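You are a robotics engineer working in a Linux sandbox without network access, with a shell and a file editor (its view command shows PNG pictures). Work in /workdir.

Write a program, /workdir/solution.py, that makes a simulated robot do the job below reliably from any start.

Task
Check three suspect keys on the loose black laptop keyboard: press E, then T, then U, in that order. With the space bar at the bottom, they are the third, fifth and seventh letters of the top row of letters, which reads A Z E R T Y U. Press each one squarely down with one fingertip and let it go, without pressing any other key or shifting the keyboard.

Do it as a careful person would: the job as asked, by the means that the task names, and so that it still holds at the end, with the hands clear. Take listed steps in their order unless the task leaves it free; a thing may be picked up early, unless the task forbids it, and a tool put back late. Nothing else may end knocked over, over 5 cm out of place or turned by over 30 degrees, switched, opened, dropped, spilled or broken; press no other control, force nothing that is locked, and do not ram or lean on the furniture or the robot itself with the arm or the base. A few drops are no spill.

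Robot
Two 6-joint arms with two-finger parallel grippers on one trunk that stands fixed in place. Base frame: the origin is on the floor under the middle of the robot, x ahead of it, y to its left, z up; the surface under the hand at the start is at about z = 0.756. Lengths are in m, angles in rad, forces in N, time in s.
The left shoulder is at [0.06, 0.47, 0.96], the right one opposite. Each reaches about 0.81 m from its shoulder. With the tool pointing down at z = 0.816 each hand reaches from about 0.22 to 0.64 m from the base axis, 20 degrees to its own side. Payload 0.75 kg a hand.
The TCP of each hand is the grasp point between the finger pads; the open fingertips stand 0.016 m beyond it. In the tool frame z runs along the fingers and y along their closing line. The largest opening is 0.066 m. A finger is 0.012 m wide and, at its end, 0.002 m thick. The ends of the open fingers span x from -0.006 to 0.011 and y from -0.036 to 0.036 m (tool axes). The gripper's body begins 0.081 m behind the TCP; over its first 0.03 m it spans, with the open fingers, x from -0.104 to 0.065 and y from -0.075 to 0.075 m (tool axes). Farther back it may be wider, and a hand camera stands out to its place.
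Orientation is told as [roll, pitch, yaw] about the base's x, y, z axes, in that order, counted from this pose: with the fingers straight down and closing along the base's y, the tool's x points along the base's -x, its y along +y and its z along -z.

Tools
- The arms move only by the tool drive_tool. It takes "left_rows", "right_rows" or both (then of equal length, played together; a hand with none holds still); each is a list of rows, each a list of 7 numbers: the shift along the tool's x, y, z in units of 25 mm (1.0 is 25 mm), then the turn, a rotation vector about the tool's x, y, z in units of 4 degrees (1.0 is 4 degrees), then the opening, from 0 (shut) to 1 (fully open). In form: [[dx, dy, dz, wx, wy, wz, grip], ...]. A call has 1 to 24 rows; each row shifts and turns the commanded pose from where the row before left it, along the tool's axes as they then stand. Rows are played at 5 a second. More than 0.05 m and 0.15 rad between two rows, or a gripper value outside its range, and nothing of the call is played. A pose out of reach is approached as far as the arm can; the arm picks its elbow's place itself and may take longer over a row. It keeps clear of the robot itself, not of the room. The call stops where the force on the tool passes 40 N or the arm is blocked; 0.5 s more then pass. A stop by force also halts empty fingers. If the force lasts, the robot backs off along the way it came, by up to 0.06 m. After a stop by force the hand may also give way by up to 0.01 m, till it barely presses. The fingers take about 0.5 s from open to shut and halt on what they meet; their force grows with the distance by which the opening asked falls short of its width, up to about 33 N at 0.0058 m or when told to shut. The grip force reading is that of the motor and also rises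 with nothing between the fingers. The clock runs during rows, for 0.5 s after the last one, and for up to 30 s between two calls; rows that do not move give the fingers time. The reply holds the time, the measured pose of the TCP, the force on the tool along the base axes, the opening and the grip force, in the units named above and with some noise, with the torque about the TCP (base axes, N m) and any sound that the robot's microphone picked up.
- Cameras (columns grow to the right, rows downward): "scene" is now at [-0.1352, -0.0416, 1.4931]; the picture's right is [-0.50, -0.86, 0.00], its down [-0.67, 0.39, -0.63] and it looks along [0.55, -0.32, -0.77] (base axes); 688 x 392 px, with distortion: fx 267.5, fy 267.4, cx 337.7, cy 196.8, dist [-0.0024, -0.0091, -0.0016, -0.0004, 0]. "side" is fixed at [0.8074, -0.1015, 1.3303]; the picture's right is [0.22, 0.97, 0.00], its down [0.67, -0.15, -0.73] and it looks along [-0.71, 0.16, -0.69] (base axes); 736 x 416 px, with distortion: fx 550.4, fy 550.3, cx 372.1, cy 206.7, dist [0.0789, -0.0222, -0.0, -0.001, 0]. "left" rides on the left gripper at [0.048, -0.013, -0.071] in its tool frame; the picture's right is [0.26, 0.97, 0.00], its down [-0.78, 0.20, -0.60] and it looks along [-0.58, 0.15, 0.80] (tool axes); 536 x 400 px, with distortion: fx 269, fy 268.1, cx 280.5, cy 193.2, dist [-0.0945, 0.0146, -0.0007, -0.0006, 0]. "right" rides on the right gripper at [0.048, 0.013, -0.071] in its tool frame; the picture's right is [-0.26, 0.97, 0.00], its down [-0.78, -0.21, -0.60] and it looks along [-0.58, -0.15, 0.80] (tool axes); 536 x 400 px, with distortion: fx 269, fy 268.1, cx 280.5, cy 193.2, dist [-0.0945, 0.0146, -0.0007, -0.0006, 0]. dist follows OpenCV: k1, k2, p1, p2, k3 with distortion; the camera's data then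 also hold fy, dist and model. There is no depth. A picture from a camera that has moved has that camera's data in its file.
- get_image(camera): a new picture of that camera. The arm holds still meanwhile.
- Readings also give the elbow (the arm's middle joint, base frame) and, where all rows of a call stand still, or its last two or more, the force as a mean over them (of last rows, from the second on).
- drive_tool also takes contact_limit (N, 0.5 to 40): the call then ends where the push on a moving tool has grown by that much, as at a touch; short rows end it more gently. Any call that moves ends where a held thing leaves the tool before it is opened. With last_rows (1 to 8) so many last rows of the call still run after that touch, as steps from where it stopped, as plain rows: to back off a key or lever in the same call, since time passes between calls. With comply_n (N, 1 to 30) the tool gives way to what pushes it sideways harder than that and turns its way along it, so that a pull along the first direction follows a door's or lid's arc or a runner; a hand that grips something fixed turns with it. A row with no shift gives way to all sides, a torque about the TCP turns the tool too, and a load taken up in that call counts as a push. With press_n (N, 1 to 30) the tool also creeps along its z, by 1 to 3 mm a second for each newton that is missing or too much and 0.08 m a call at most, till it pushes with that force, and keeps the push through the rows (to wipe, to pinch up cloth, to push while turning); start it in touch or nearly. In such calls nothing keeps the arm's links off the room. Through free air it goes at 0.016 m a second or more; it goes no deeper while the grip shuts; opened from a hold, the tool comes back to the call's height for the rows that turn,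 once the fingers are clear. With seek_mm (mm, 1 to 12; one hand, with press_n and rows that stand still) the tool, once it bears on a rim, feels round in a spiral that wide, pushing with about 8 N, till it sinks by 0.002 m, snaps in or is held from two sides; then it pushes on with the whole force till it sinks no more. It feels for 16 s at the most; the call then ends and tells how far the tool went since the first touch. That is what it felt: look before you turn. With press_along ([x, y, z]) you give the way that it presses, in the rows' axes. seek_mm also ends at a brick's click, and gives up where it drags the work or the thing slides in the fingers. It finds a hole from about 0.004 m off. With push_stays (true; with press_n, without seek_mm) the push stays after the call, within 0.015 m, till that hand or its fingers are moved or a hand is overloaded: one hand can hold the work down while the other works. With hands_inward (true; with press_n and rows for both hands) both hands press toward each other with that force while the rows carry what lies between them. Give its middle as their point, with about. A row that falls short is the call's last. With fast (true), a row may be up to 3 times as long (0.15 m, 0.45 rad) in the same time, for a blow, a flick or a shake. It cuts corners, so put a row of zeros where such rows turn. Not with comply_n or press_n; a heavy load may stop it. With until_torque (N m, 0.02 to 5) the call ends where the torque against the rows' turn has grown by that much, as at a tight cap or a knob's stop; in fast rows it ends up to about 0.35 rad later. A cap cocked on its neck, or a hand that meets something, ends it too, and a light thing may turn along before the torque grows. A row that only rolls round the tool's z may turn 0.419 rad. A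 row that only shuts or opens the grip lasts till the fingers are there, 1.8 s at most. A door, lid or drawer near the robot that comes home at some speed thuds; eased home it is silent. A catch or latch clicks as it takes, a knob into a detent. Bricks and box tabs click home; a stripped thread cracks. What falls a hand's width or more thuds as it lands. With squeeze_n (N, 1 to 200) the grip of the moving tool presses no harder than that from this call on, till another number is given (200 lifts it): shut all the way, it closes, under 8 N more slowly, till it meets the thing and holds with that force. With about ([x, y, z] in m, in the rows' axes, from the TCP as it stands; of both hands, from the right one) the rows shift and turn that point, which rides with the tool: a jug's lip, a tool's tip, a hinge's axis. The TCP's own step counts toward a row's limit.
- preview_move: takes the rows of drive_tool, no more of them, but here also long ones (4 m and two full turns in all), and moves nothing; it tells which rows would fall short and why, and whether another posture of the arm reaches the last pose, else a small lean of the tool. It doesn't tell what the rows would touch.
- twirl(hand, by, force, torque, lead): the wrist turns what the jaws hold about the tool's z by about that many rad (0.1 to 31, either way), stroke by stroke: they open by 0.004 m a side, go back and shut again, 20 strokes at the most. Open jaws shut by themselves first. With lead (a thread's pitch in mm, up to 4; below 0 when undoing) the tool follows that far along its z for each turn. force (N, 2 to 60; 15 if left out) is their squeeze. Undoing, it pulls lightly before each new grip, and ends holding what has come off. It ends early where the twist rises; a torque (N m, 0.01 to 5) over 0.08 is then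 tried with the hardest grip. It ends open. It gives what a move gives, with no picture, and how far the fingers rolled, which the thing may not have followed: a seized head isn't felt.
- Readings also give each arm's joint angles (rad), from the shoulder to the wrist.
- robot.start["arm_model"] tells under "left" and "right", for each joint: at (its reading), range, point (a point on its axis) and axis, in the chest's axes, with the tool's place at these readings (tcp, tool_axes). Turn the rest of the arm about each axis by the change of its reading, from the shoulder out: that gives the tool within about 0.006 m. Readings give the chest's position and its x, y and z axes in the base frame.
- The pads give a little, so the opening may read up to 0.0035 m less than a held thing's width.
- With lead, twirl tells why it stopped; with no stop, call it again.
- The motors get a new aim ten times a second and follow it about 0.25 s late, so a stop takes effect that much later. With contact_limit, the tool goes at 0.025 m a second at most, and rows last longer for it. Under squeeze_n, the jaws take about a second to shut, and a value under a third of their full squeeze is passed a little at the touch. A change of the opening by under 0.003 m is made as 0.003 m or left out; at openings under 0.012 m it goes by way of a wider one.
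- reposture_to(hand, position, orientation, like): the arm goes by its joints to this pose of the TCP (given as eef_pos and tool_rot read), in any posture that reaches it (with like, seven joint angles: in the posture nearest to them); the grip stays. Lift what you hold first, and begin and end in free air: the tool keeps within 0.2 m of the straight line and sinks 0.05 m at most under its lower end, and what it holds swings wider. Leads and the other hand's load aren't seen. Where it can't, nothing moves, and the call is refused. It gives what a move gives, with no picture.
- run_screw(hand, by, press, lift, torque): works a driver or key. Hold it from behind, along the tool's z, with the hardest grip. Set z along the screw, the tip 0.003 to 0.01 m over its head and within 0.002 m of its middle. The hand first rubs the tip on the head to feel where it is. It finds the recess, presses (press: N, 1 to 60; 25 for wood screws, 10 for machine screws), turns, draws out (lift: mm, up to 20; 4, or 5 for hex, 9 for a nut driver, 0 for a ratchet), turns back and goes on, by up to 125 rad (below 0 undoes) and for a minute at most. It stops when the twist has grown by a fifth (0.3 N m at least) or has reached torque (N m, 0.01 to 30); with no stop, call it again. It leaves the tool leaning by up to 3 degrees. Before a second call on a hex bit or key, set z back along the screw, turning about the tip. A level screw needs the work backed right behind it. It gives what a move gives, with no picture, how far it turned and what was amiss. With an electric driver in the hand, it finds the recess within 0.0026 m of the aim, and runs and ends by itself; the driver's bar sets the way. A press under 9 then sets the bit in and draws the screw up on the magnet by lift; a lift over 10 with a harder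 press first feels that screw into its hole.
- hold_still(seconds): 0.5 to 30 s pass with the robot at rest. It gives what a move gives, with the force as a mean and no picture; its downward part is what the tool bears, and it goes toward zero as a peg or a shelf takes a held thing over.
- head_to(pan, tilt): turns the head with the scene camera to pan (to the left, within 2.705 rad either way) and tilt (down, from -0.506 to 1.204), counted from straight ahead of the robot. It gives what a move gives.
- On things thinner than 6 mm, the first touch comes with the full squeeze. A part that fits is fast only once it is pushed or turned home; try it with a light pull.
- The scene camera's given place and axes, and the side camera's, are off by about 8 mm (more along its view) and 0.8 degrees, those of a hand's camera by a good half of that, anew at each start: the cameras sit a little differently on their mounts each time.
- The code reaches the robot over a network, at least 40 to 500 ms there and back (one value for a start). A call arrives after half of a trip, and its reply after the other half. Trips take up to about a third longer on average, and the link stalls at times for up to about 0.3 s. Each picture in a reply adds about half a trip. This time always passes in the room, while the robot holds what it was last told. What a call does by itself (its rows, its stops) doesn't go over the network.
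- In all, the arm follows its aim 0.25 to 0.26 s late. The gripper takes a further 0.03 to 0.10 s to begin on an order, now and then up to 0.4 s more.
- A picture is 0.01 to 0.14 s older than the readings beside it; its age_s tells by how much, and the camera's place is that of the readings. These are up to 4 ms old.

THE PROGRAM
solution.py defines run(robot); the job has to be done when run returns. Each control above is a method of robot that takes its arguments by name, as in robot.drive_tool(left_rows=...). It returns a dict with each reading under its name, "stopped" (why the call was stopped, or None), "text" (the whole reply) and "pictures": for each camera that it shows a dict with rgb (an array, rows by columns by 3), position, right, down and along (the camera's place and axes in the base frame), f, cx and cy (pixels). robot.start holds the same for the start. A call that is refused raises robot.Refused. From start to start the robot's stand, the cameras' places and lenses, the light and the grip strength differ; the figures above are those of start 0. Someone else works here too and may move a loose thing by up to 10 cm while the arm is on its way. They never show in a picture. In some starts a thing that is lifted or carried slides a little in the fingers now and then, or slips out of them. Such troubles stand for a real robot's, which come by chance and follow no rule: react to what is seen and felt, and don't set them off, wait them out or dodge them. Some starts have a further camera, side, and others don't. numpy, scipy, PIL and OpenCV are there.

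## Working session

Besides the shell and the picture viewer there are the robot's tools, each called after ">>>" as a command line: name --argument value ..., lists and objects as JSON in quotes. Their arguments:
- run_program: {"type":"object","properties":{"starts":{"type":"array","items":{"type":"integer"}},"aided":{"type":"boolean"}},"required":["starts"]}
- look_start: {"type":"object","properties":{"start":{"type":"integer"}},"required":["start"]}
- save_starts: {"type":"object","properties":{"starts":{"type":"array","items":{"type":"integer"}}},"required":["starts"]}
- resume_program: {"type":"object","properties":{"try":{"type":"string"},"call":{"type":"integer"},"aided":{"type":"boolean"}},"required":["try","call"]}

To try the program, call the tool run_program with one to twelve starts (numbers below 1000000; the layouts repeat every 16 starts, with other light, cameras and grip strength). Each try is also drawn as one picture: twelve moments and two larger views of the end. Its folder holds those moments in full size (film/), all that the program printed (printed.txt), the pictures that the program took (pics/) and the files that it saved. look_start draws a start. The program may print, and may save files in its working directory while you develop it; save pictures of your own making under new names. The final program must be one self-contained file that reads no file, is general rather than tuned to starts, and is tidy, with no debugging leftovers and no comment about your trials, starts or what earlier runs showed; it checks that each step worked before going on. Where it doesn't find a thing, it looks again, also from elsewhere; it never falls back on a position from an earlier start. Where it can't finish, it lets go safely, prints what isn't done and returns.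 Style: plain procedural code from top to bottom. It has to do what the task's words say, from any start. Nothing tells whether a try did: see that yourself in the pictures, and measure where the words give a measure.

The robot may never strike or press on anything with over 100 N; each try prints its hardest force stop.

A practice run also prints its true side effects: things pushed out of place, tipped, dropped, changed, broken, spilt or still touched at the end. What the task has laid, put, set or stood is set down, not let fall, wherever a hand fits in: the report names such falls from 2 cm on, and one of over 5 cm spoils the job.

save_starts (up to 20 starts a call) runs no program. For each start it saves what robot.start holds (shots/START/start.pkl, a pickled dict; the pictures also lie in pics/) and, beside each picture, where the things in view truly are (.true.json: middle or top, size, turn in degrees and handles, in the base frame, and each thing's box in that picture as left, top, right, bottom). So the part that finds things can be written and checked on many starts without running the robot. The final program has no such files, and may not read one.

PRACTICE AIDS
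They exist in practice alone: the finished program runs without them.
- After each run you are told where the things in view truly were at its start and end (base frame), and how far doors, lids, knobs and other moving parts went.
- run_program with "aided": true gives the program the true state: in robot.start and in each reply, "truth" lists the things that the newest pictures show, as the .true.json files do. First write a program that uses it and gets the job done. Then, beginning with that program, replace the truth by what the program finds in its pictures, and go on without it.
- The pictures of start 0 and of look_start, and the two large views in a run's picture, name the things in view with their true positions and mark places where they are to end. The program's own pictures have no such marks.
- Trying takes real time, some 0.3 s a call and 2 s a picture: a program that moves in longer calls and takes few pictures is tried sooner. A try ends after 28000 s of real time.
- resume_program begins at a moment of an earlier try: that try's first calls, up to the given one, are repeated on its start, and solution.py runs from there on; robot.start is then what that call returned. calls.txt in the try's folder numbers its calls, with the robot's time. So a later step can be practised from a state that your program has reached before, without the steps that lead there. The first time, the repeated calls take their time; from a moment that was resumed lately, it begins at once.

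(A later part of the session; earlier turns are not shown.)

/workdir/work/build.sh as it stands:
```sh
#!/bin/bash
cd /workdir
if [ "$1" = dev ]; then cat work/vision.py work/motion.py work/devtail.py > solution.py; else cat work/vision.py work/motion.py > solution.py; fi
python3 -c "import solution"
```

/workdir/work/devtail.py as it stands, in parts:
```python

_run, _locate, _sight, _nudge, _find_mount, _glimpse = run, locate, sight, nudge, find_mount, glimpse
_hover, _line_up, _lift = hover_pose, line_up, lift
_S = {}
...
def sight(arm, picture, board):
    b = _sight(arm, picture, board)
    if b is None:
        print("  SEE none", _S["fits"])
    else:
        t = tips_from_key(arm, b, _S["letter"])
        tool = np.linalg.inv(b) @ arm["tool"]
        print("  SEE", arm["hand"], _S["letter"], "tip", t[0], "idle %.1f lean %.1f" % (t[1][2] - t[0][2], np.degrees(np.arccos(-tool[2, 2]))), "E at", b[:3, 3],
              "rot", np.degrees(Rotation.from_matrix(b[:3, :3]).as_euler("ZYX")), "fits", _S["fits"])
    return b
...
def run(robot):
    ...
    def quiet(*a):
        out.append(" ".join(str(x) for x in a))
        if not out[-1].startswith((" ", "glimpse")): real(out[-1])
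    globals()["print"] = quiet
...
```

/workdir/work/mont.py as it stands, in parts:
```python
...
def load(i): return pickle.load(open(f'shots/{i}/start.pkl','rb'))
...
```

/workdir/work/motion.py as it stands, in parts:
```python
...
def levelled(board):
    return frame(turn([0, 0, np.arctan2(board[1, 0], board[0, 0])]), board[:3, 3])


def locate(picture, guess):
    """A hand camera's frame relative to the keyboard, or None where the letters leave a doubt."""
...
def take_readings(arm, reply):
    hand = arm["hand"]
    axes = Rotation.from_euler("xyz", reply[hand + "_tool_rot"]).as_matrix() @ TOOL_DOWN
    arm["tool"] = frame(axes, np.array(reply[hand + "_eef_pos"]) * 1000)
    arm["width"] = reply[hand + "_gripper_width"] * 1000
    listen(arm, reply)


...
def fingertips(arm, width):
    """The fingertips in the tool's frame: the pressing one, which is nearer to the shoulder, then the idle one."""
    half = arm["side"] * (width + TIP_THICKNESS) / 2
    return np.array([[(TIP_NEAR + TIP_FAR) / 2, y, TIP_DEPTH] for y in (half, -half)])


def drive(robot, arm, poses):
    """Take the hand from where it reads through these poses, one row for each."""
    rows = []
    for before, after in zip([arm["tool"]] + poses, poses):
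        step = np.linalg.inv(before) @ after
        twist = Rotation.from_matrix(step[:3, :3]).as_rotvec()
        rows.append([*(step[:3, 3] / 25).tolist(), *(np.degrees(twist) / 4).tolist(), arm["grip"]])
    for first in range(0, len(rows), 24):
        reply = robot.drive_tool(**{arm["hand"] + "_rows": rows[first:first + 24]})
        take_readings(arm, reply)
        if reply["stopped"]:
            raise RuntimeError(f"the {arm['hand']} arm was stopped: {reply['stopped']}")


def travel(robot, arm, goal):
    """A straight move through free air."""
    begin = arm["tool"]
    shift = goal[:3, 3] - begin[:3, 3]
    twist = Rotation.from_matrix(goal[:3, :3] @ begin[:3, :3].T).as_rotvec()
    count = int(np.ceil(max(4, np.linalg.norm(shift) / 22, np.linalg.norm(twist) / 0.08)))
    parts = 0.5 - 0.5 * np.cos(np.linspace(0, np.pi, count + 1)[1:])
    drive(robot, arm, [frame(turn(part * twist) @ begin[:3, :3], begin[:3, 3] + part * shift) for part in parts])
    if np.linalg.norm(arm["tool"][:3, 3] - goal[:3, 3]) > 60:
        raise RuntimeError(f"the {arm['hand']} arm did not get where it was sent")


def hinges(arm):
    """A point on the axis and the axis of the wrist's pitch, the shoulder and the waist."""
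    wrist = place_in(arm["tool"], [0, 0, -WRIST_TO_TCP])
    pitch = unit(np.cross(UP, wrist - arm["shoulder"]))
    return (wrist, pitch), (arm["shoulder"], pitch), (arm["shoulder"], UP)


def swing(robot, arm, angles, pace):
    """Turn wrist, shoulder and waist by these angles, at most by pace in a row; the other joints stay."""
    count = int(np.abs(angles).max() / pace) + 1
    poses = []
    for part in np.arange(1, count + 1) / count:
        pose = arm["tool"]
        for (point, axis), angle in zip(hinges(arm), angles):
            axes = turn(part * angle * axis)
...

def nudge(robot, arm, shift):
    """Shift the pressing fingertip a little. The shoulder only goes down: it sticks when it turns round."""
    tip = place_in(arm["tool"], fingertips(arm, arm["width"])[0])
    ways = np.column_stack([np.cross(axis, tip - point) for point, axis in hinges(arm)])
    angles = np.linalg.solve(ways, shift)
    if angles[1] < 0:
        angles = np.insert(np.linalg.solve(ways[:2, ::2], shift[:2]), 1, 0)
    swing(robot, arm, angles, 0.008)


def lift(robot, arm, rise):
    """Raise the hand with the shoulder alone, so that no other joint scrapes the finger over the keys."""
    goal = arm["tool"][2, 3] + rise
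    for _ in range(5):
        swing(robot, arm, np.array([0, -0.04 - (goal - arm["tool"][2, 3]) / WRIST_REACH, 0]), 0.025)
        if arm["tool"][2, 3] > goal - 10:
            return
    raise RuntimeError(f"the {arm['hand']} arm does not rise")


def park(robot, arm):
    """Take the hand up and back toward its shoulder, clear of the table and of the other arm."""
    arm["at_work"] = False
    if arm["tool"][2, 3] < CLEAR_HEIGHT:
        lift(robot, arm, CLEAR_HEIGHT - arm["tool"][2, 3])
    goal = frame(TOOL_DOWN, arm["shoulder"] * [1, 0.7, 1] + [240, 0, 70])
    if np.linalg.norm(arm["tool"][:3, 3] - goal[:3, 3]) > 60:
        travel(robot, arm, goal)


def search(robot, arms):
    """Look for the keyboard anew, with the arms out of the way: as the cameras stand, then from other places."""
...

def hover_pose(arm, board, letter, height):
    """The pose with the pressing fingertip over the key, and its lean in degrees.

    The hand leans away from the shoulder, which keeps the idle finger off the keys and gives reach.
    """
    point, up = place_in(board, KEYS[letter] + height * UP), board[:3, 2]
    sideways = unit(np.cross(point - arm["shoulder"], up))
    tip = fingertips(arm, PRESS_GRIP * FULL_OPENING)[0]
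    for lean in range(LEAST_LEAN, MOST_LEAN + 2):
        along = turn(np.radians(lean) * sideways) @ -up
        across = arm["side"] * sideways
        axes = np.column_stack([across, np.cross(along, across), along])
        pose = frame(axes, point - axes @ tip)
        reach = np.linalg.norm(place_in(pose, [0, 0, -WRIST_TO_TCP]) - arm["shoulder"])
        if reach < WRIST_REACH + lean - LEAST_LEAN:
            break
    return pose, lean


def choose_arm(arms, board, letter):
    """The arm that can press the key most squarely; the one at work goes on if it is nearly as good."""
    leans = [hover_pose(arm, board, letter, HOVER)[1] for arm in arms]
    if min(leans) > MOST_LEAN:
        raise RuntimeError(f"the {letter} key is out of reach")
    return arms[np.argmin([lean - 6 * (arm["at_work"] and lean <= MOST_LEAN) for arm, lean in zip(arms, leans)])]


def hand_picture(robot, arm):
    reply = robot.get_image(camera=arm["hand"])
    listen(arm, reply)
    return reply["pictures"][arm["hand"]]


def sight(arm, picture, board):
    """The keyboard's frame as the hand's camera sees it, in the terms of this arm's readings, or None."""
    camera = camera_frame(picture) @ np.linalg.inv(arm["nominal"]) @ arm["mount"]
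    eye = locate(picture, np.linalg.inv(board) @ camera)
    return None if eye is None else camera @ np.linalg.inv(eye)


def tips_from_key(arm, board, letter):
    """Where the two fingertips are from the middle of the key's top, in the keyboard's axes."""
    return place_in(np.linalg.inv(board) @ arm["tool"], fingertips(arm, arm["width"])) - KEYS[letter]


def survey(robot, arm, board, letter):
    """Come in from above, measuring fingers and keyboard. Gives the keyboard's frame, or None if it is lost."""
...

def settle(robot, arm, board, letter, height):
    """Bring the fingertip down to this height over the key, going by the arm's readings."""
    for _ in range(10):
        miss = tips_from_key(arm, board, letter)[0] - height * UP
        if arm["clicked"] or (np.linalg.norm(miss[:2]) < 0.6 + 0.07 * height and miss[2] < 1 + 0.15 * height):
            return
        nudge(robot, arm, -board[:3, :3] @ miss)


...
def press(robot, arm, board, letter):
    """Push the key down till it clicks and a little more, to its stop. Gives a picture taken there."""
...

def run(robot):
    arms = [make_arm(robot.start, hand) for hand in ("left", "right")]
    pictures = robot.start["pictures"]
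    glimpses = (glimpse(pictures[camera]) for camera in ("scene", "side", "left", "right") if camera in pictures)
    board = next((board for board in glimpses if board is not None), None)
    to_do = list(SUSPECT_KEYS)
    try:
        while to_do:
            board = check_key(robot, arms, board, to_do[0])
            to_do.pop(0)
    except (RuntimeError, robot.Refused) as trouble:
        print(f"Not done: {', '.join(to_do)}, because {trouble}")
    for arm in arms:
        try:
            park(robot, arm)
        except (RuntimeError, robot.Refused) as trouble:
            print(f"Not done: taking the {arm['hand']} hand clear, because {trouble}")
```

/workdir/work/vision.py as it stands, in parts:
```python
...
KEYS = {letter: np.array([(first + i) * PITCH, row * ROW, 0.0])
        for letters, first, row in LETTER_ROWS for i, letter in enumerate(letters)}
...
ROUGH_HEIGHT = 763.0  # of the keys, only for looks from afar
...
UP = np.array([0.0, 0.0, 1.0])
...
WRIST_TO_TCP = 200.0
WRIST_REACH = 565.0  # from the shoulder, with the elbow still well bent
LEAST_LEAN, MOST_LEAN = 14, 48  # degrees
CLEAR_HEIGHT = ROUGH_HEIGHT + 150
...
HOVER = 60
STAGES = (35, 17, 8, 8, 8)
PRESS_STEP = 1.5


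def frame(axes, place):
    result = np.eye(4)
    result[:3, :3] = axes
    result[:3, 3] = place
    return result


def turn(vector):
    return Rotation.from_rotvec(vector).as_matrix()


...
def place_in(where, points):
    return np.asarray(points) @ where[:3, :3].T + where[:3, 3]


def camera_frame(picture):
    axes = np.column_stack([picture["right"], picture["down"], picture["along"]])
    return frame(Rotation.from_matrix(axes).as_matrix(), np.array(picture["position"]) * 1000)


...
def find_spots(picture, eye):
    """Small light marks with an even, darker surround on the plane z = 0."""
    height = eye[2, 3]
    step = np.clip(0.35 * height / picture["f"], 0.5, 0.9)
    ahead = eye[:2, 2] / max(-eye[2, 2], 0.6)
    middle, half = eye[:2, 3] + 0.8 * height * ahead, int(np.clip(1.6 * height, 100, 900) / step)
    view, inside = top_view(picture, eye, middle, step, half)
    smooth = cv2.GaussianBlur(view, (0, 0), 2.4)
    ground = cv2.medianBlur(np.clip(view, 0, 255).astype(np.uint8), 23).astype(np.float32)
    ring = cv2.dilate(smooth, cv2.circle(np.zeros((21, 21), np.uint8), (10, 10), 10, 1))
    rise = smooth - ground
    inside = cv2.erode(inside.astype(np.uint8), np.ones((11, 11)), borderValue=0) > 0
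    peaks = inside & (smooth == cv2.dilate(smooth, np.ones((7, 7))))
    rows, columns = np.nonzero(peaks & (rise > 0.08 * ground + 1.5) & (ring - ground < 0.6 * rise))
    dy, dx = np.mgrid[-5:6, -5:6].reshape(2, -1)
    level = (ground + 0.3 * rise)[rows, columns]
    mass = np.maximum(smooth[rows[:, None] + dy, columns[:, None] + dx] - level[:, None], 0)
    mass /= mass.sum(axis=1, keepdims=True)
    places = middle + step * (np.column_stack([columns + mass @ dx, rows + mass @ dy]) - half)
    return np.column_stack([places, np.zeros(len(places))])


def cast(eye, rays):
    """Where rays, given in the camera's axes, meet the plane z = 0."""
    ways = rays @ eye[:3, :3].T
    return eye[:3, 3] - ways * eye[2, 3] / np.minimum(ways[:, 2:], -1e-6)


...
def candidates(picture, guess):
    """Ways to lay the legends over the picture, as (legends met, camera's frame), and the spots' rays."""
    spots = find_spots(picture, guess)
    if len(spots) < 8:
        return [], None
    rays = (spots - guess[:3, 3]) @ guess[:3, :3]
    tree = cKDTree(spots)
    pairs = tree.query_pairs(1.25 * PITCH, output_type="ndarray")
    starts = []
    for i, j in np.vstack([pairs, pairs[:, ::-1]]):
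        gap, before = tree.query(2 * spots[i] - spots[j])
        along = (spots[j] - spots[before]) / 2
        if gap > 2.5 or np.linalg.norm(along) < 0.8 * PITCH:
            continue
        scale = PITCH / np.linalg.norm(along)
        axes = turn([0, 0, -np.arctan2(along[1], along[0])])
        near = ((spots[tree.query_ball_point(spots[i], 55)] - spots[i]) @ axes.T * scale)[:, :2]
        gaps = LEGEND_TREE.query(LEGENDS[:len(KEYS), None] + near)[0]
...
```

```bash
cd /workdir
python3 - <<'E'
s=open('work/vision.py').read()
a=s.index('    smooth = cv2.GaussianBlur(view');b=s.index('    places = middle')
s=s[:a]+'''    light = np.log(np.maximum(cv2.GaussianBlur(view, (0, 0), 1.5), 0) + 12)
    marks = cv2.morphologyEx(light, cv2.MORPH_TOPHAT, cv2.getStructuringElement(cv2.MORPH_ELLIPSE, (13, 13)))
    rise = cv2.GaussianBlur(marks, (0, 0), 2.0)
    ring = cv2.dilate(rise, cv2.circle(np.zeros((19, 19), np.uint8), (9, 9), 9, 1))
    inside = cv2.erode(inside.astype(np.uint8), np.ones((11, 11)), borderValue=0) > 0
    peaks = inside & (rise == cv2.dilate(rise, np.ones((7, 7))))
    rows, columns = np.nonzero(peaks & (rise > 0.08) & (ring < 0.6 * rise))
    dy, dx = np.mgrid[-5:6, -5:6].reshape(2, -1)
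    mass = np.maximum(rise[rows[:, None] + dy, columns[:, None] + dx] - 0.4 * rise[rows, columns, None], 0)
    mass /= mass.sum(axis=1, keepdims=True)
'''+s[b:]
s=s.replace('''    starts = []
''','''    starts = [(np.inf, guess, cast(guess, np.array([[0, 0, 1]]))[0, :2])]
''')
open('work/vision.py','w').write(s)

s=open('work/motion.py').read()
a=s.index('def drive(');b=s.index('def park(')
s=s[:a]+'''def drive(robot, arm, poses):
    """Take the hand from where it reads through these poses, one row for each, unless it is stopped."""
    rows = []
    for before, after in zip([arm["tool"]] + poses, poses):
        step = np.linalg.inv(before) @ after
        twist = Rotation.from_matrix(step[:3, :3]).as_rotvec()
        rows.append([*(step[:3, 3] / 25).tolist(), *(np.degrees(twist) / 4).tolist(), arm["grip"]])
    for first in range(0, len(rows), 24):
        reply = robot.drive_tool(**{arm["hand"] + "_rows": rows[first:first + 24]})
        take_readings(arm, reply)
        if reply["stopped"]:
            return False
    return True


def travel(robot, arm, goal):
    """A straight move through free air. The joints' friction can read as a force, so one stop is forgiven."""
    for _ in range(2):
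        begin = arm["tool"]
        shift = goal[:3, 3] - begin[:3, 3]
        twist = Rotation.from_matrix(goal[:3, :3] @ begin[:3, :3].T).as_rotvec()
        count = int(np.ceil(max(4, np.linalg.norm(shift) / 22, np.linalg.norm(twist) / 0.08)))
        parts = 0.5 - 0.5 * np.cos(np.linspace(0, np.pi, count + 1)[1:])
        poses = [frame(turn(part * twist) @ begin[:3, :3], begin[:3, 3] + part * shift) for part in parts]
        if drive(robot, arm, poses) and np.linalg.norm(arm["tool"][:3, 3] - goal[:3, 3]) < 60:
            return
    raise RuntimeError(f"the {arm['hand']} arm did not get where it was sent")


def hinges(arm, pose):
    """For wrist, shoulder and waist: a point on the axis, and the turn that takes the fingertip 1 mm on."""
    tip = place_in(pose, fingertips(arm, arm["width"])[0])
    wrist = place_in(pose, [0, 0, -WRIST_TO_TCP])
    pitch = np.cross(UP, wrist - arm["shoulder"])
    return [(point, axis / np.linalg.norm(np.cross(axis, tip - point)))
            for point, axis in ((wrist, pitch), (arm["shoulder"], pitch), (arm["shoulder"], UP))]


def swung(arm, pose, distances):
    """The pose after wrist, shoulder and waist have taken the fingertip these distances in, down and left."""
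    for (point, rate), distance in zip(hinges(arm, pose), distances):
        axes = turn(distance * rate)
        pose = frame(axes, point - axes @ point) @ pose
    return pose


def swing(robot, arm, distances, pace=5):
    """Near the keys only these three joints are used: the others would lag and add their own scatter."""
    parts = np.linspace(0, 1, int(np.abs(distances).max() / pace) + 2)[1:]
    drive(robot, arm, [swung(arm, arm["tool"], part * np.array(distances)) for part in parts])


def lift(robot, arm, rise):
    """Raise the hand with the shoulder alone. It sticks at first, and any other joint would drag the finger."""
    goal = arm["tool"][2, 3] + rise
    for _ in range(5):
        swing(robot, arm, [0, arm["tool"][2, 3] - goal - SHOULDER_SLACK, 0], pace=15)
        if arm["tool"][2, 3] > goal - 10:
            return
    raise RuntimeError(f"the {arm['hand']} arm does not rise")


'''+s[b:]
s=s.replace("hover_pose","pose_over").replace("pose_over(arm, board, letter, HOVER)[1]","pose_over(arm, board, letter, 0)[1]")
a=s.index('def settle(');b=s.index('def run(')
s=s[:a]+'''def way_to_key(arm, board, letter):
    """How far wrist, shoulder and waist each have to take the fingertip to the middle of the key's top."""
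    tip = place_in(arm["tool"], fingertips(arm, arm["width"])[0])
    ways = np.column_stack([np.cross(rate, tip - point) for point, rate in hinges(arm, arm["tool"])])
    return np.linalg.solve(ways, place_in(board, KEYS[letter]) - tip)


def settle(robot, arm, board, letter, height):
    """By the arm's readings, come to where the shoulder alone has this far to go. It never goes back up."""
    for _ in range(10):
        inward, down, left = way_to_key(arm, board, letter)
        if arm["clicked"] or (np.hypot(inward, left) < 0.6 + 0.06 * height and down < 1 + 1.15 * height):
            return
        swing(robot, arm, [inward, max(down - height, 0), left])


def line_up(robot, arm, board, letter):
    """Go down in stages, looking after each. Gives the keyboard's frame, or None, and whether to press."""
    travel(robot, arm, swung(arm, pose_over(arm, board, letter, 0)[0], [0, -HOVER, 0]))
    for height in STAGES:
        settle(robot, arm, board, letter, height)
        if arm["clicked"]:
            return board, True
        before, board = board, sight(arm, hand_picture(robot, arm), board)
        if board is None:
            return None, False
        if np.linalg.norm(place_in(board, KEYS[letter]) - place_in(before, KEYS[letter])) > 3 + 0.2 * height:
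            return board, False
        inward, _, left = way_to_key(arm, board, letter)
        if height == STAGES[-1] and np.hypot(inward, left) < 1.6:
            tip, idle = tips_from_key(arm, board, letter)
            return board, idle[2] - tip[2] > 5
    return board, False


def push(robot, arm, board, letter):
    """Lower the shoulder in small steps till the key clicks, and one step more to take it to its stop."""
    for _ in range(int((way_to_key(arm, board, letter)[1] + 10) / PRESS_STEP)):
        inward, _, left = way_to_key(arm, board, letter)
        last = arm["clicked"]
        if np.hypot(inward, left) < 3.5:
            swing(robot, arm, [0, PRESS_STEP, 0])
        if last:
            return


def try_key(robot, arm, board, letter):
    """One go at the key, ending with the finger lifted. Gives the keyboard's frame and whether it went down."""
    arm["clicked"] = False
    board, ready = line_up(robot, arm, board, letter)
    if not ready:
        lift(robot, arm, LIFT)
        return board, False
    push(robot, arm, board, letter)
    picture, held = hand_picture(robot, arm), dict(arm)
    lift(robot, arm, LIFT)
    seen = sight(held, picture, board)
    board = board if seen is None else seen
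    tip = tips_from_key(held, board, letter)[0]
    went_down = tip[2] < (4 if arm["clicked"] else -0.8)
    if went_down and np.abs(tip[:2]).max() > 6:
        raise RuntimeError(f"the fingertip came down beside the {letter} key")
    return board, went_down


def check_key(robot, arms, board, letter):
    """Press one key and let it go. Gives the keyboard's frame as last seen."""
    for _ in range(12):
        if board is None:
            board = search(robot, arms)
        arm = choose_arm(arms, board, letter)
        if not arm["at_work"]:
            park(robot, next(other for other in arms if other is not arm))
            board = survey(robot, arm, levelled(board), letter)
            continue
        board, went_down = try_key(robot, arm, board, letter)
        if went_down:
            print(f"{letter} pressed and let go")
            return board
    raise RuntimeError(f"the fingertip could not be brought down on the {letter} key")


'''+s[b:]
open('work/motion.py','w').write(s)
s=open('work/vision.py').read()
s=s.replace("PRESS_STEP = 1.5\n","PRESS_STEP = 1.5\nLIFT = 45\n").replace("LEAST_LEAN, MOST_LEAN = 14, 48","SHOULDER_SLACK = 25.0  # at the fingertip\nLEAST_LEAN, MOST_LEAN = 13, 48")
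open('work/vision.py','w').write(s)
s=open('work/devtail.py').read()
s=s.replace("hover_pose","pose_over").replace("_nudge, _find","_swing, _find").replace("sight, nudge,","sight, swing,")
a=s.index('def nudge(');b=s.index('def lift(')
s=s[:a]+'''def swing(robot, arm, distances, pace=5):
    tip = fingertips(arm, arm["width"])[0]
    a = place_in(arm["tool"], tip)
    ways = np.column_stack([np.cross(rate, a - point) for point, rate in hinges(arm, arm["tool"])])
    _swing(robot, arm, distances, pace)
    print("      swing", np.array(distances, float), "went", np.linalg.solve(ways, place_in(arm["tool"], tip) - a), "F %.0f" % _S["F"], "CLICK" * arm["clicked"])
'''+s[b:]
s=s.replace('''"idle %.1f lean''','''"way", way_to_key(arm, b, _S["letter"]), "idle %.1f lean''')
s=s.replace('''def run(robot):''','''_try_key = try_key
def try_key(robot, arm, board, letter):
    b, down = _try_key(robot, arm, board, letter)
    print("try", letter, arm["hand"], "down" if down else "NOT DOWN", _S.get("last"))
    return b, down
def run(robot):''')
s=s.replace('''        tool = np.linalg.inv(b) @ arm["tool"]
''','''        tool = np.linalg.inv(b) @ arm["tool"]
        _S["last"] = "tip %s lean %.0f" % (t[0], np.degrees(np.arccos(-tool[2, 2])))
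''').replace('''        print("  SEE none", _S["fits"])''','''        print("SEE none", _S["fits"]); _S["last"] = None''')
s=s.replace('''if not out[-1].startswith((" ", "glimpse")): real(out[-1])''','''if not out[-1].startswith((" ", "glimpse")) and "let go" not in out[-1]: real(out[-1])''')
open('work/devtail.py','w').write(s)
E
work/build.sh dev; cat > work/tl.py <<'E'
import sys,pickle,time; sys.path.insert(0,'.')
import solution as S
from solution import *
B=pickle.load(open('work/bench.pkl','rb')); rng=np.random.default_rng(0); bad=0; t=time.time(); M=[]
for tag,p,eye in B:
    if tag.startswith('hand'):
        g=frame(turn(rng.normal(0,.04,3))@eye[:3,:3],eye[:3,3]+rng.normal(0,[20,20,4]))
        e=S.locate(p,g)
        if e is None or np.linalg.norm((e-eye)[:3,3])>2: print(tag,None if e is None else (e-eye)[:3,3],S._S['fits'])
    else:
        cam=camera_frame(p); f,_=candidates(p,frame(cam[:3,:3],cam[:3,3]-ROUGH_HEIGHT*UP))
        d=np.linalg.norm(cast(f[0][1],np.array([-eye[:3,3]@eye[:3,:3]]))); M.append(round(f[0][0]))
        if d>3: print(tag,d,[round(x[0]) for x in f[:3]])
print(M,time.time()-t)
E
python3 work/tl.py
```

```text
hand 006_start0:12 [-0.89062742 -2.66476242 -0.71962255] 41/1.8 38/-0.4 36/-0.4
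[50, 70, 70, 70, 51, 71, 56, 74, 70, 73, 39, 72, 70, 72, 45, 73, 59, 72, 75, 62, 67, 67, 71, 70, 60, 71, 55, 61, 59, 62, 55, 64] 24.86663246154785
```

>>> run_program --starts '[5,9,3]'

```text
start 5: the simulator could not run this start; take another

start 9: the program ran to its end; ended at 68 s after 66 calls; force stops 0; side effects: none; picture: runs/008_start9/film.png
truly, at the start (base frame, m): e key middle [0.469, 0.102, 0.759], slid to -0.0 (shut 0.0, open 0.002); t key middle [0.469, 0.065, 0.759], slid to -0.0 (shut 0.0, open 0.002); u key middle [0.47, 0.028, 0.759], slid to -0.0 (shut 0.0, open 0.002); bottom row eleventh key middle [0.415, -0.094, 0.759], slid to -0.0 (shut 0.0, open 0.002); bottom row tenth key middle [0.415, -0.075, 0.759], slid to -0.0 (shut 0.0, open 0.002); bottom row twelfth key middle [0.415, -0.121, 0.759], slid to -0.0 (shut 0.0, open 0.002); lower row fourteenth key middle [0.434, -0.112, 0.759], slid to -0.0 (shut 0.0, open 0.002); lower row thirteenth key middle [0.434, -0.077, 0.759], slid to -0.0 (shut 0.0, open 0.002); bottom row ninth key middle [0.414, -0.057, 0.759], slid to -0.0 (shut 0.0, open 0.002); lower row fifteenth key middle [0.435, -0.13, 0.759], slid to -0.0 (shut 0.0, open 0.002); home row fourteenth key middle [0.453, -0.112, 0.759], slid to -0.0 (shut 0.0, open 0.002); bottom row thirteenth key middle [0.416, -0.149, 0.759], slid to -0.0 (shut 0.0, open 0.002); home row thirteenth key middle [0.452, -0.07, 0.759], slid to -0.0 (shut 0.0, open 0.002); enter key middle [0.462, -0.091, 0.759], slid to -0.0 (shut 0.0, open 0.002); home row fifteenth key middle [0.453, -0.13, 0.759], slid to -0.0 (shut 0.0, open 0.002); bottom row eighth key middle [0.414, -0.038, 0.759], slid to -0.0 (shut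 0.0, open 0.002)
truly, at the end (base frame, m): e key middle [0.469, 0.102, 0.759], slid to -0.0 (shut 0.0, open 0.002); t key middle [0.469, 0.065, 0.759], slid to -0.0 (shut 0.0, open 0.002); u key middle [0.47, 0.028, 0.759], slid to -0.0 (shut 0.0, open 0.002); lower row seventeenth key middle [0.426, -0.168, 0.759], slid to -0.0 (shut 0.0, open 0.002); bottom row first key middle [0.411, 0.164, 0.759], slid to -0.0 (shut 0.0, open 0.002); bottom row thirteenth key middle [0.416, -0.149, 0.759], slid to -0.0 (shut 0.0, open 0.002); lower row first key middle [0.43, 0.164, 0.759], slid to -0.0 (shut 0.0, open 0.002); lower row sixteenth key middle [0.435, -0.149, 0.759], slid to -0.0 (shut 0.0, open 0.002); bottom row second key middle [0.412, 0.144, 0.759], slid to -0.0 (shut 0.0, open 0.002); upper row eighteenth key middle [0.464, -0.167, 0.759], slid to -0.0 (shut 0.0, open 0.002); home row sixteenth key middle [0.454, -0.149, 0.759], slid to -0.0 (shut 0.0, open 0.002); bottom row twelfth key middle [0.416, -0.122, 0.759], slid to -0.0 (shut 0.0, open 0.002); home row first key middle [0.449, 0.16, 0.759], slid to -0.0 (shut 0.0, open 0.002); lower row second key middle [0.43, 0.143, 0.759], slid to -0.0 (shut 0.0, open 0.002); lower row fifteenth key middle [0.435, -0.131, 0.759], slid to -0.0 (shut 0.0, open 0.002); bottom row third key middle [0.412, 0.125, 0.759], slid to -0.0 (shut 0.0, open 0.002)
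truly, parts that move: e key slides from 0 (shut) to 2 (open) mm: -0 at the start, -0 to 1.6 on the way, -0 at the end; t key slides from 0 (shut) to 2 (open) mm: -0 at the start, -0 to 1.6 on the way, -0 at the end; u key slides from 0 (shut) to 2 (open) mm: -0 at the start, -0 to 1.6 on the way, -0 at the end; bottom row eleventh key slides from 0 (shut) to 2 (open) mm: -0 at the start, -0 to -0 on the way, -0 at the end; bottom row tenth key slides from 0 (shut) to 2 (open) mm: -0 at the start, -0 to -0 on the way, -0 at the end; bottom row twelfth key slides from 0 (shut) to 2 (open) mm: -0 at the start, -0 to -0 on the way, -0 at the end; lower row fourteenth key slides from 0 (shut) to 2 (open) mm: -0 at the start, -0 to -0 on the way, -0 at the end; lower row thirteenth key slides from 0 (shut) to 2 (open) mm: -0 at the start, -0 to -0 on the way, -0 at the end
try E left down tip [ 0.3 -1.1 -1.8] lean 13
try T left down tip [ 0.8 -0.5 -1.5] lean 13
try U left down tip [ 0.5  1.3 -1.4] lean 17
heard ['click', 'click', 'click'] Fmax 29 clock 68.3 calls 67

start 3: the program ran to its end; ended at 69 s after 66 calls; force stops 0; side effects: none; picture: runs/008_start3/film.png
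truly, at the start (base frame, m): e key middle [0.449, 0.131, 0.772], slid to -0.0 (shut 0.0, open 0.002); t key middle [0.453, 0.095, 0.772], slid to -0.0 (shut 0.0, open 0.002); u key middle [0.457, 0.058, 0.772], slid to -0.0 (shut 0.0, open 0.002); bottom row tenth key middle [0.412, -0.05, 0.772], slid to -0.0 (shut 0.0, open 0.002); bottom row eleventh key middle [0.414, -0.068, 0.772], slid to -0.0 (shut 0.0, open 0.002); bottom row ninth key middle [0.41, -0.032, 0.772], slid to -0.0 (shut 0.0, open 0.002); bottom row twelfth key middle [0.417, -0.096, 0.772], slid to -0.0 (shut 0.0, open 0.002); bottom row eighth key middle [0.408, -0.013, 0.772], slid to -0.0 (shut 0.0, open 0.002); bottom row seventh key middle [0.406, 0.005, 0.772], slid to -0.0 (shut 0.0, open 0.002); bottom row thirteenth key middle [0.42, -0.124, 0.772], slid to -0.0 (shut 0.0, open 0.002); lower row thirteenth key middle [0.431, -0.05, 0.772], slid to -0.0 (shut 0.0, open 0.002); number row first key middle [0.46, 0.198, 0.772], slid to -0.0 (shut 0.0, open 0.002); escape key middle [0.475, 0.2, 0.772], slid to -0.0 (shut 0.0, open 0.002); lower row fourteenth key middle [0.434, -0.085, 0.772], slid to -0.0 (shut 0.0, open 0.002); drinking glass middle [0.611, 0.258, 0.822], turned 96.0 degrees; lower row twelfth key middle [0.427, -0.016, 0.772], slid to -0.0 (shut 0.0, open 0.002)
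truly, at the end (base frame, m): e key middle [0.449, 0.131, 0.772], slid to -0.0 (shut 0.0, open 0.002); t key middle [0.453, 0.095, 0.772], slid to -0.0 (shut 0.0, open 0.002); u key middle [0.457, 0.058, 0.772], slid to -0.0 (shut 0.0, open 0.002); bottom row first key middle [0.385, 0.188, 0.772], slid to -0.0 (shut 0.0, open 0.002); lower row first key middle [0.404, 0.189, 0.772], slid to -0.0 (shut 0.0, open 0.002); bottom row second key middle [0.388, 0.168, 0.772], slid to -0.0 (shut 0.0, open 0.002); home row first key middle [0.424, 0.187, 0.772], slid to -0.0 (shut 0.0, open 0.002); lower row second key middle [0.407, 0.169, 0.772], slid to -0.0 (shut 0.0, open 0.002); upper row first key middle [0.442, 0.191, 0.772], slid to -0.0 (shut 0.0, open 0.002); bottom row third key middle [0.39, 0.149, 0.772], slid to -0.0 (shut 0.0, open 0.002); number row first key middle [0.46, 0.198, 0.772], slid to -0.0 (shut 0.0, open 0.002); w key middle [0.409, 0.15, 0.772], slid to -0.0 (shut 0.0, open 0.002); q key middle [0.426, 0.162, 0.772], slid to -0.0 (shut 0.0, open 0.002); a key middle [0.445, 0.168, 0.772], slid to -0.0 (shut 0.0, open 0.002); escape key middle [0.475, 0.2, 0.772], slid to -0.0 (shut 0.0, open 0.002); bottom row fourth key middle [0.392, 0.131, 0.772], slid to -0.0 (shut 0.0, open 0.002)
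truly, parts that move: e key slides from 0 (shut) to 2 (open) mm: -0 at the start, -0 to 1.6 on the way, -0 at the end; t key slides from 0 (shut) to 2 (open) mm: -0 at the start, -0 to 1.6 on the way, -0 at the end; u key slides from 0 (shut) to 2 (open) mm: -0 at the start, -0 to 1.6 on the way, -0 at the end; bottom row tenth key slides from 0 (shut) to 2 (open) mm: -0 at the start, -0 to -0 on the way, -0 at the end; bottom row eleventh key slides from 0 (shut) to 2 (open) mm: -0 at the start, -0 to -0 on the way, -0 at the end; bottom row ninth key slides from 0 (shut) to 2 (open) mm: -0 at the start, -0 to -0 on the way, -0 at the end; bottom row twelfth key slides from 0 (shut) to 2 (open) mm: -0 at the start, -0 to -0 on the way, -0 at the end; bottom row eighth key slides from 0 (shut) to 2 (open) mm: -0 at the start, -0 to -0 on the way, -0 at the end
try E left down tip [ 0.2 -1.0 -0.9] lean 13
try T left down tip [-0.6 -0.8 -1.2] lean 12
try U left down tip [ 0.1 -1.9 -0.7] lean 13
heard ['click', 'click', 'click'] Fmax 26 clock 68.7 calls 67
```

```bash
cd /workdir && ls -la runs/ runs/008_start5 2>&1 | tail -20; cut -c1-190 runs/008_start3/trace.txt
```

```text
runs/:
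total 72
drwxr-xr-x 18 agent agent 4096 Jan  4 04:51 .
drwxr-xr-x  7 agent agent 4096 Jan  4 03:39 ..
drwxr-xr-x  4 agent agent 4096 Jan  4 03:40 002_start0
drwxr-xr-x  4 agent agent 4096 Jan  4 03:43 003_start6
drwxr-xr-x  4 agent agent 4096 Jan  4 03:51 004_start1
drwxr-xr-x  4 agent agent 4096 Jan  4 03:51 004_start10
drwxr-xr-x  4 agent agent 4096 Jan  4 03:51 004_start12
drwxr-xr-x  4 agent agent 4096 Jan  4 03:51 004_start3
drwxr-xr-x  4 agent agent 4096 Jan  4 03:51 004_start4
drwxr-xr-x  4 agent agent 4096 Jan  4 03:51 004_start9
drwxr-xr-x  4 agent agent 4096 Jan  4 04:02 005_start0
drwxr-xr-x  4 agent agent 4096 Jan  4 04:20 006_start0
drwxr-xr-x  4 agent agent 4096 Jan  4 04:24 007_start14
drwxr-xr-x  4 agent agent 4096 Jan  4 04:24 007_start3
drwxr-xr-x  4 agent agent 4096 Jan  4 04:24 007_start5
drwxr-xr-x  4 agent agent 4096 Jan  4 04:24 007_start9
drwxr-xr-x  4 agent agent 4096 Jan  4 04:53 008_start3
drwxr-xr-x  4 agent agent 4096 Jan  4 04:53 008_start9
glimpse (array([461.1, 152.8, 763.0]), -83)
  mount [-3.0  1.2  1.2] [0.91, 0.77]
  SEE left E tip [  3.0 -31.9 150.5] way [-28.7 153.5  22.9] idle 15.4 lean 13.2 E at [446.7 129.4 771.6] rot [-83.1  -0.7  -1.2] fits 39/1.5 35/-0.1 33/-0.1
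  mount [-3.0  1.2  1.0] [0.9, 0.77, 0.86]
  SEE left E tip [ 33.6 -15.5 131.9] way [  3.3 133.2  27.8] idle 5.2 lean 14.0 E at [446.8 129.7 771.7] rot [-83.2  -1.3  -2.0] fits 35/2.1 31/-0.3 30/-0.2
  mount [-3.0  1.2  1.0] [0.9, 0.77, 0.86, 0.74]
  SEE left E tip [ 7.6 -7.0 89.6] way [-16.1  93.5   7.7] idle 9.4 lean 13.0 E at [447.4 130.3 772.2] rot [-83.1  -1.0  -1.4] fits 34/2.3 33/-0.2 31/0.0
      swing [ 2.9 23.1  1.0] went [ 2.7 24.8  1.8] F 8 
  SEE left E tip [ 6.3  4.8 32.0] way [-1.6 33.7  0.1] idle 11.7 lean 16.3 E at [448.1 130.9 772.7] rot [-83.1  -0.6  -1.1] fits 27/2.2 26/-0.1 26/0.2
      swing [-1.6 16.7  0.1] went [-0.1 17.3  0.8] F 7 
      swing [-2.0  0.0 -0.7] went [-0.6  0.3  0.6] F 11 
      swing [-1.4  0.0 -1.3] went [-2.1  1.0 -0.4] F 9 
  SEE left E tip [ 3.6  3.7 14.8] way [ 0.4 15.5 -0.6] idle 11.0 lean 15.2 E at [448.4 131.0 772.5] rot [-83.1  -0.6  -1.3] fits 25/2.0 24/-0.1 23/0.0
      swing [ 0.4  7.5 -0.6] went [-1.1  6.6 -1.2] F 10 
      swing [1.4 0.9 0.6] went [ 1.2  1.5 -0.2] F 12 
  SEE left E tip [2.7 1.0 7.1] way [0.3 7.4 1.0] idle 10.5 lean 14.5 E at [448.5 131.1 772.6] rot [-83.0  -0.5  -1.3] fits 26/2.2 25/0.0 24/-0.2
      swing [0.0 1.5 0.0] went [0.1 0.1 0.1] F 9 
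      swing [0.0 1.5 0.0] went [-0.0  1.5  0.1] F 9 
      swing [0.0 1.5 0.0] went [0.9 2.2 0.1] F 8 
      swing [0.0 1.5 0.0] went [-0.2  0.6  0.0] F 5 
      swing [0.0 1.5 0.0] went [-0.6  1.5 -0.4] F 9 
      swing [0.0 1.5 0.0] went [0.8 2.0 0.1] F 9 
      swing [0.0 1.5 0.0] went [-0.0  0.4  0.1] F 7 CLICK
      swing [0.0 1.5 0.0] went [-0.5  0.2  0.0] F 10 CLICK
      swing [  0.0 -70.0   0.0] went [  2.2 -44.3  -0.1] F 15 CLICK
    lift 45 went [ 8.7 -7.4 42.6]
  SEE left E tip [ 0.2 -1.0 -0.9] way [-0.3 -0.9  0.9] idle 9.7 lean 13.4 E at [448.5 131.2 772.6] rot [-83.1  -0.4  -1.0] fits 22/2.0 22/-0.1 21/-0.1
try E left down tip [ 0.2 -1.0 -0.9] lean 13
E pressed and let go
      swing [ 3.8 44.0 -0.9] went [ 5.1 40.4 -0.4] F 20 
      swing [-4.4  4.6 -0.5] went [-2.1  5.1  0.1] F 19 
  SEE left T tip [ 4.8  5.2 33.3] way [-2.4 35.0 -1.7] idle 11.2 lean 15.5 E at [447.5 130.7 772.0] rot [-83.1  -0.7  -1.2] fits 28/2.6 27/-0.3 26/-0.6
      swing [-2.4 18.0 -1.7] went [-4.4 17.0 -2.4] F 14 
      swing [1.5 1.2 0.7] went [ 0.1  0.5 -0.1] F 7 
  SEE left T tip [ 5.9  3.3 17.0] way [ 1.7 17.5  1.1] idle 11.0 lean 15.2 E at [447.6 131.1 772.7] rot [-83.1   0.1  -0.7] fits 23/2.5 23/-0.6 22/-0.1
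      swing [1.7 9.5 1.1] went [ 2.8 10.4  0.2] F 18 
      swing [-1.2  0.0  1.0] went [-1.5  0.4  0.8] F 3 
  SEE left T tip [2.0 1.3 6.4] way [0.3 6.7 0.2] idle 9.7 lean 13.4 E at [447.7 131.1 772.2] rot [-83.2  -0.6  -0.8] fits 25/2.6 24/-0.9 24/-0.4
      swing [0.0 1.5 0.0] went [-0.3  0.4 -0.0] F 12 
      swing [0.0 1.5 0.0] went [0.0 1.1 0.1] F 11 
      swing [0.0 1.5 0.0] went [-0.2  1.4 -0.2] F 12 
      swing [0.0 1.5 0.0] went [-0.5  0.6 -0.0] F 4 
      swing [0.0 1.5 0.0] went [1.6 3.3 0.5] F 20 
      swing [0.0 1.5 0.0] went [-0.0  0.5  0.0] F 15 
      swing [0.0 1.5 0.0] went [-0.0  0.6 -0.3] F 13 CLICK
      swing [0.0 1.5 0.0] went [-0.1  0.1  0.1] F 13 CLICK
      swing [  0.0 -70.0   0.0] went [  1.2 -41.2   0.2] F 17 CLICK
    lift 45 went [ 8.1 -7.2 40.0]
  SEE left T tip [-0.6 -0.8 -1.2] way [-0.5 -1.2  0.2] idle 9.0 lean 12.4 E at [447.9 131.2 772.0] rot [-83.1  -0.6  -0.9] fits 21/1.9 21/-1.0 20/-0.4
try T left down tip [-0.6 -0.8 -1.2] lean 12
T pressed and let go
      swing [ 4.4 47.5 -1.1] went [ 4.4 43.9 -1.4] F 17 
      swing [-3.2  4.8  0.2] went [-2.5  6.4 -0.0] F 9 
  SEE left U tip [ 5.9  4.6 32.6] way [-1.2 34.0 -0.6] idle 11.2 lean 15.5 E at [447.4 130.5 771.8] rot [-83.1  -0.6  -0.8] fits 22/2.8 20/-0.9 20/-0.2
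      swing [-1.2 17.0 -0.6] went [-2.6 15.4 -0.2] F 15 
  SEE left U tip [ 5.0  3.5 18.4] way [ 0.9 19.0 -0.1] idle 10.9 lean 15.2 E at [447.3 130.8 771.8] rot [-83.0  -0.4  -1.2] fits 24/2.4 22/-0.6 20/0.2
      swing [ 0.9 11.0 -0.1] went [ 0.8 10.4 -0.5] F 11 
  SEE left U tip [2.6 0.9 8.5] way [0.1 8.8 0.7] idle 10.1 lean 14.0 E at [447.6 131.1 771.8] rot [-83.1  -0.4  -1.1] fits 24/2.2 21/-0.6 20/-0.6
      swing [0.0 1.5 0.0] went [ 0.1  1.3 -0.2] F 10 
      swing [0.0 1.5 0.0] went [-0.1  2.0  0.0] F 8 
      swing [0.0 1.5 0.0] went [-0.0  0.8 -0.2] F 6 
      swing [0.0 1.5 0.0] went [-0.4  1.3  0.0] F 6 
      swing [0.0 1.5 0.0] went [-0.1  2.1  0.0] F 14 
      swing [0.0 1.5 0.0] went [ 1.4  1.4 -0.1] F 9 CLICK
      swing [0.0 1.5 0.0] went [-0.1  0.6  0.1] F 24 CLICK
      swing [  0.0 -70.0   0.0] went [  0.9 -40.3   0.2] F 16 CLICK
    lift 45 went [ 7.3 -7.2 39.3]
  SEE left U tip [ 0.1 -1.9 -0.7] way [-0.9 -0.6  1.6] idle 9.3 lean 12.8 E at [447.8 131.5 771.7] rot [-83.1  -0.3  -0.9] fits 23/2.8 22/-0.4 21/-0.0
try U left down tip [ 0.1 -1.9 -0.7] lean 13
U pressed and let go
      swing [   0.0 -107.2    0.0] went [  10.8 -113.6   -0.5] F 25 CLICK
    lift 82.20000000000005 went [  9.2 -10.1 110.4]
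heard ['click', 'click', 'click'] Fmax 26 clock 68.7 calls 67
```

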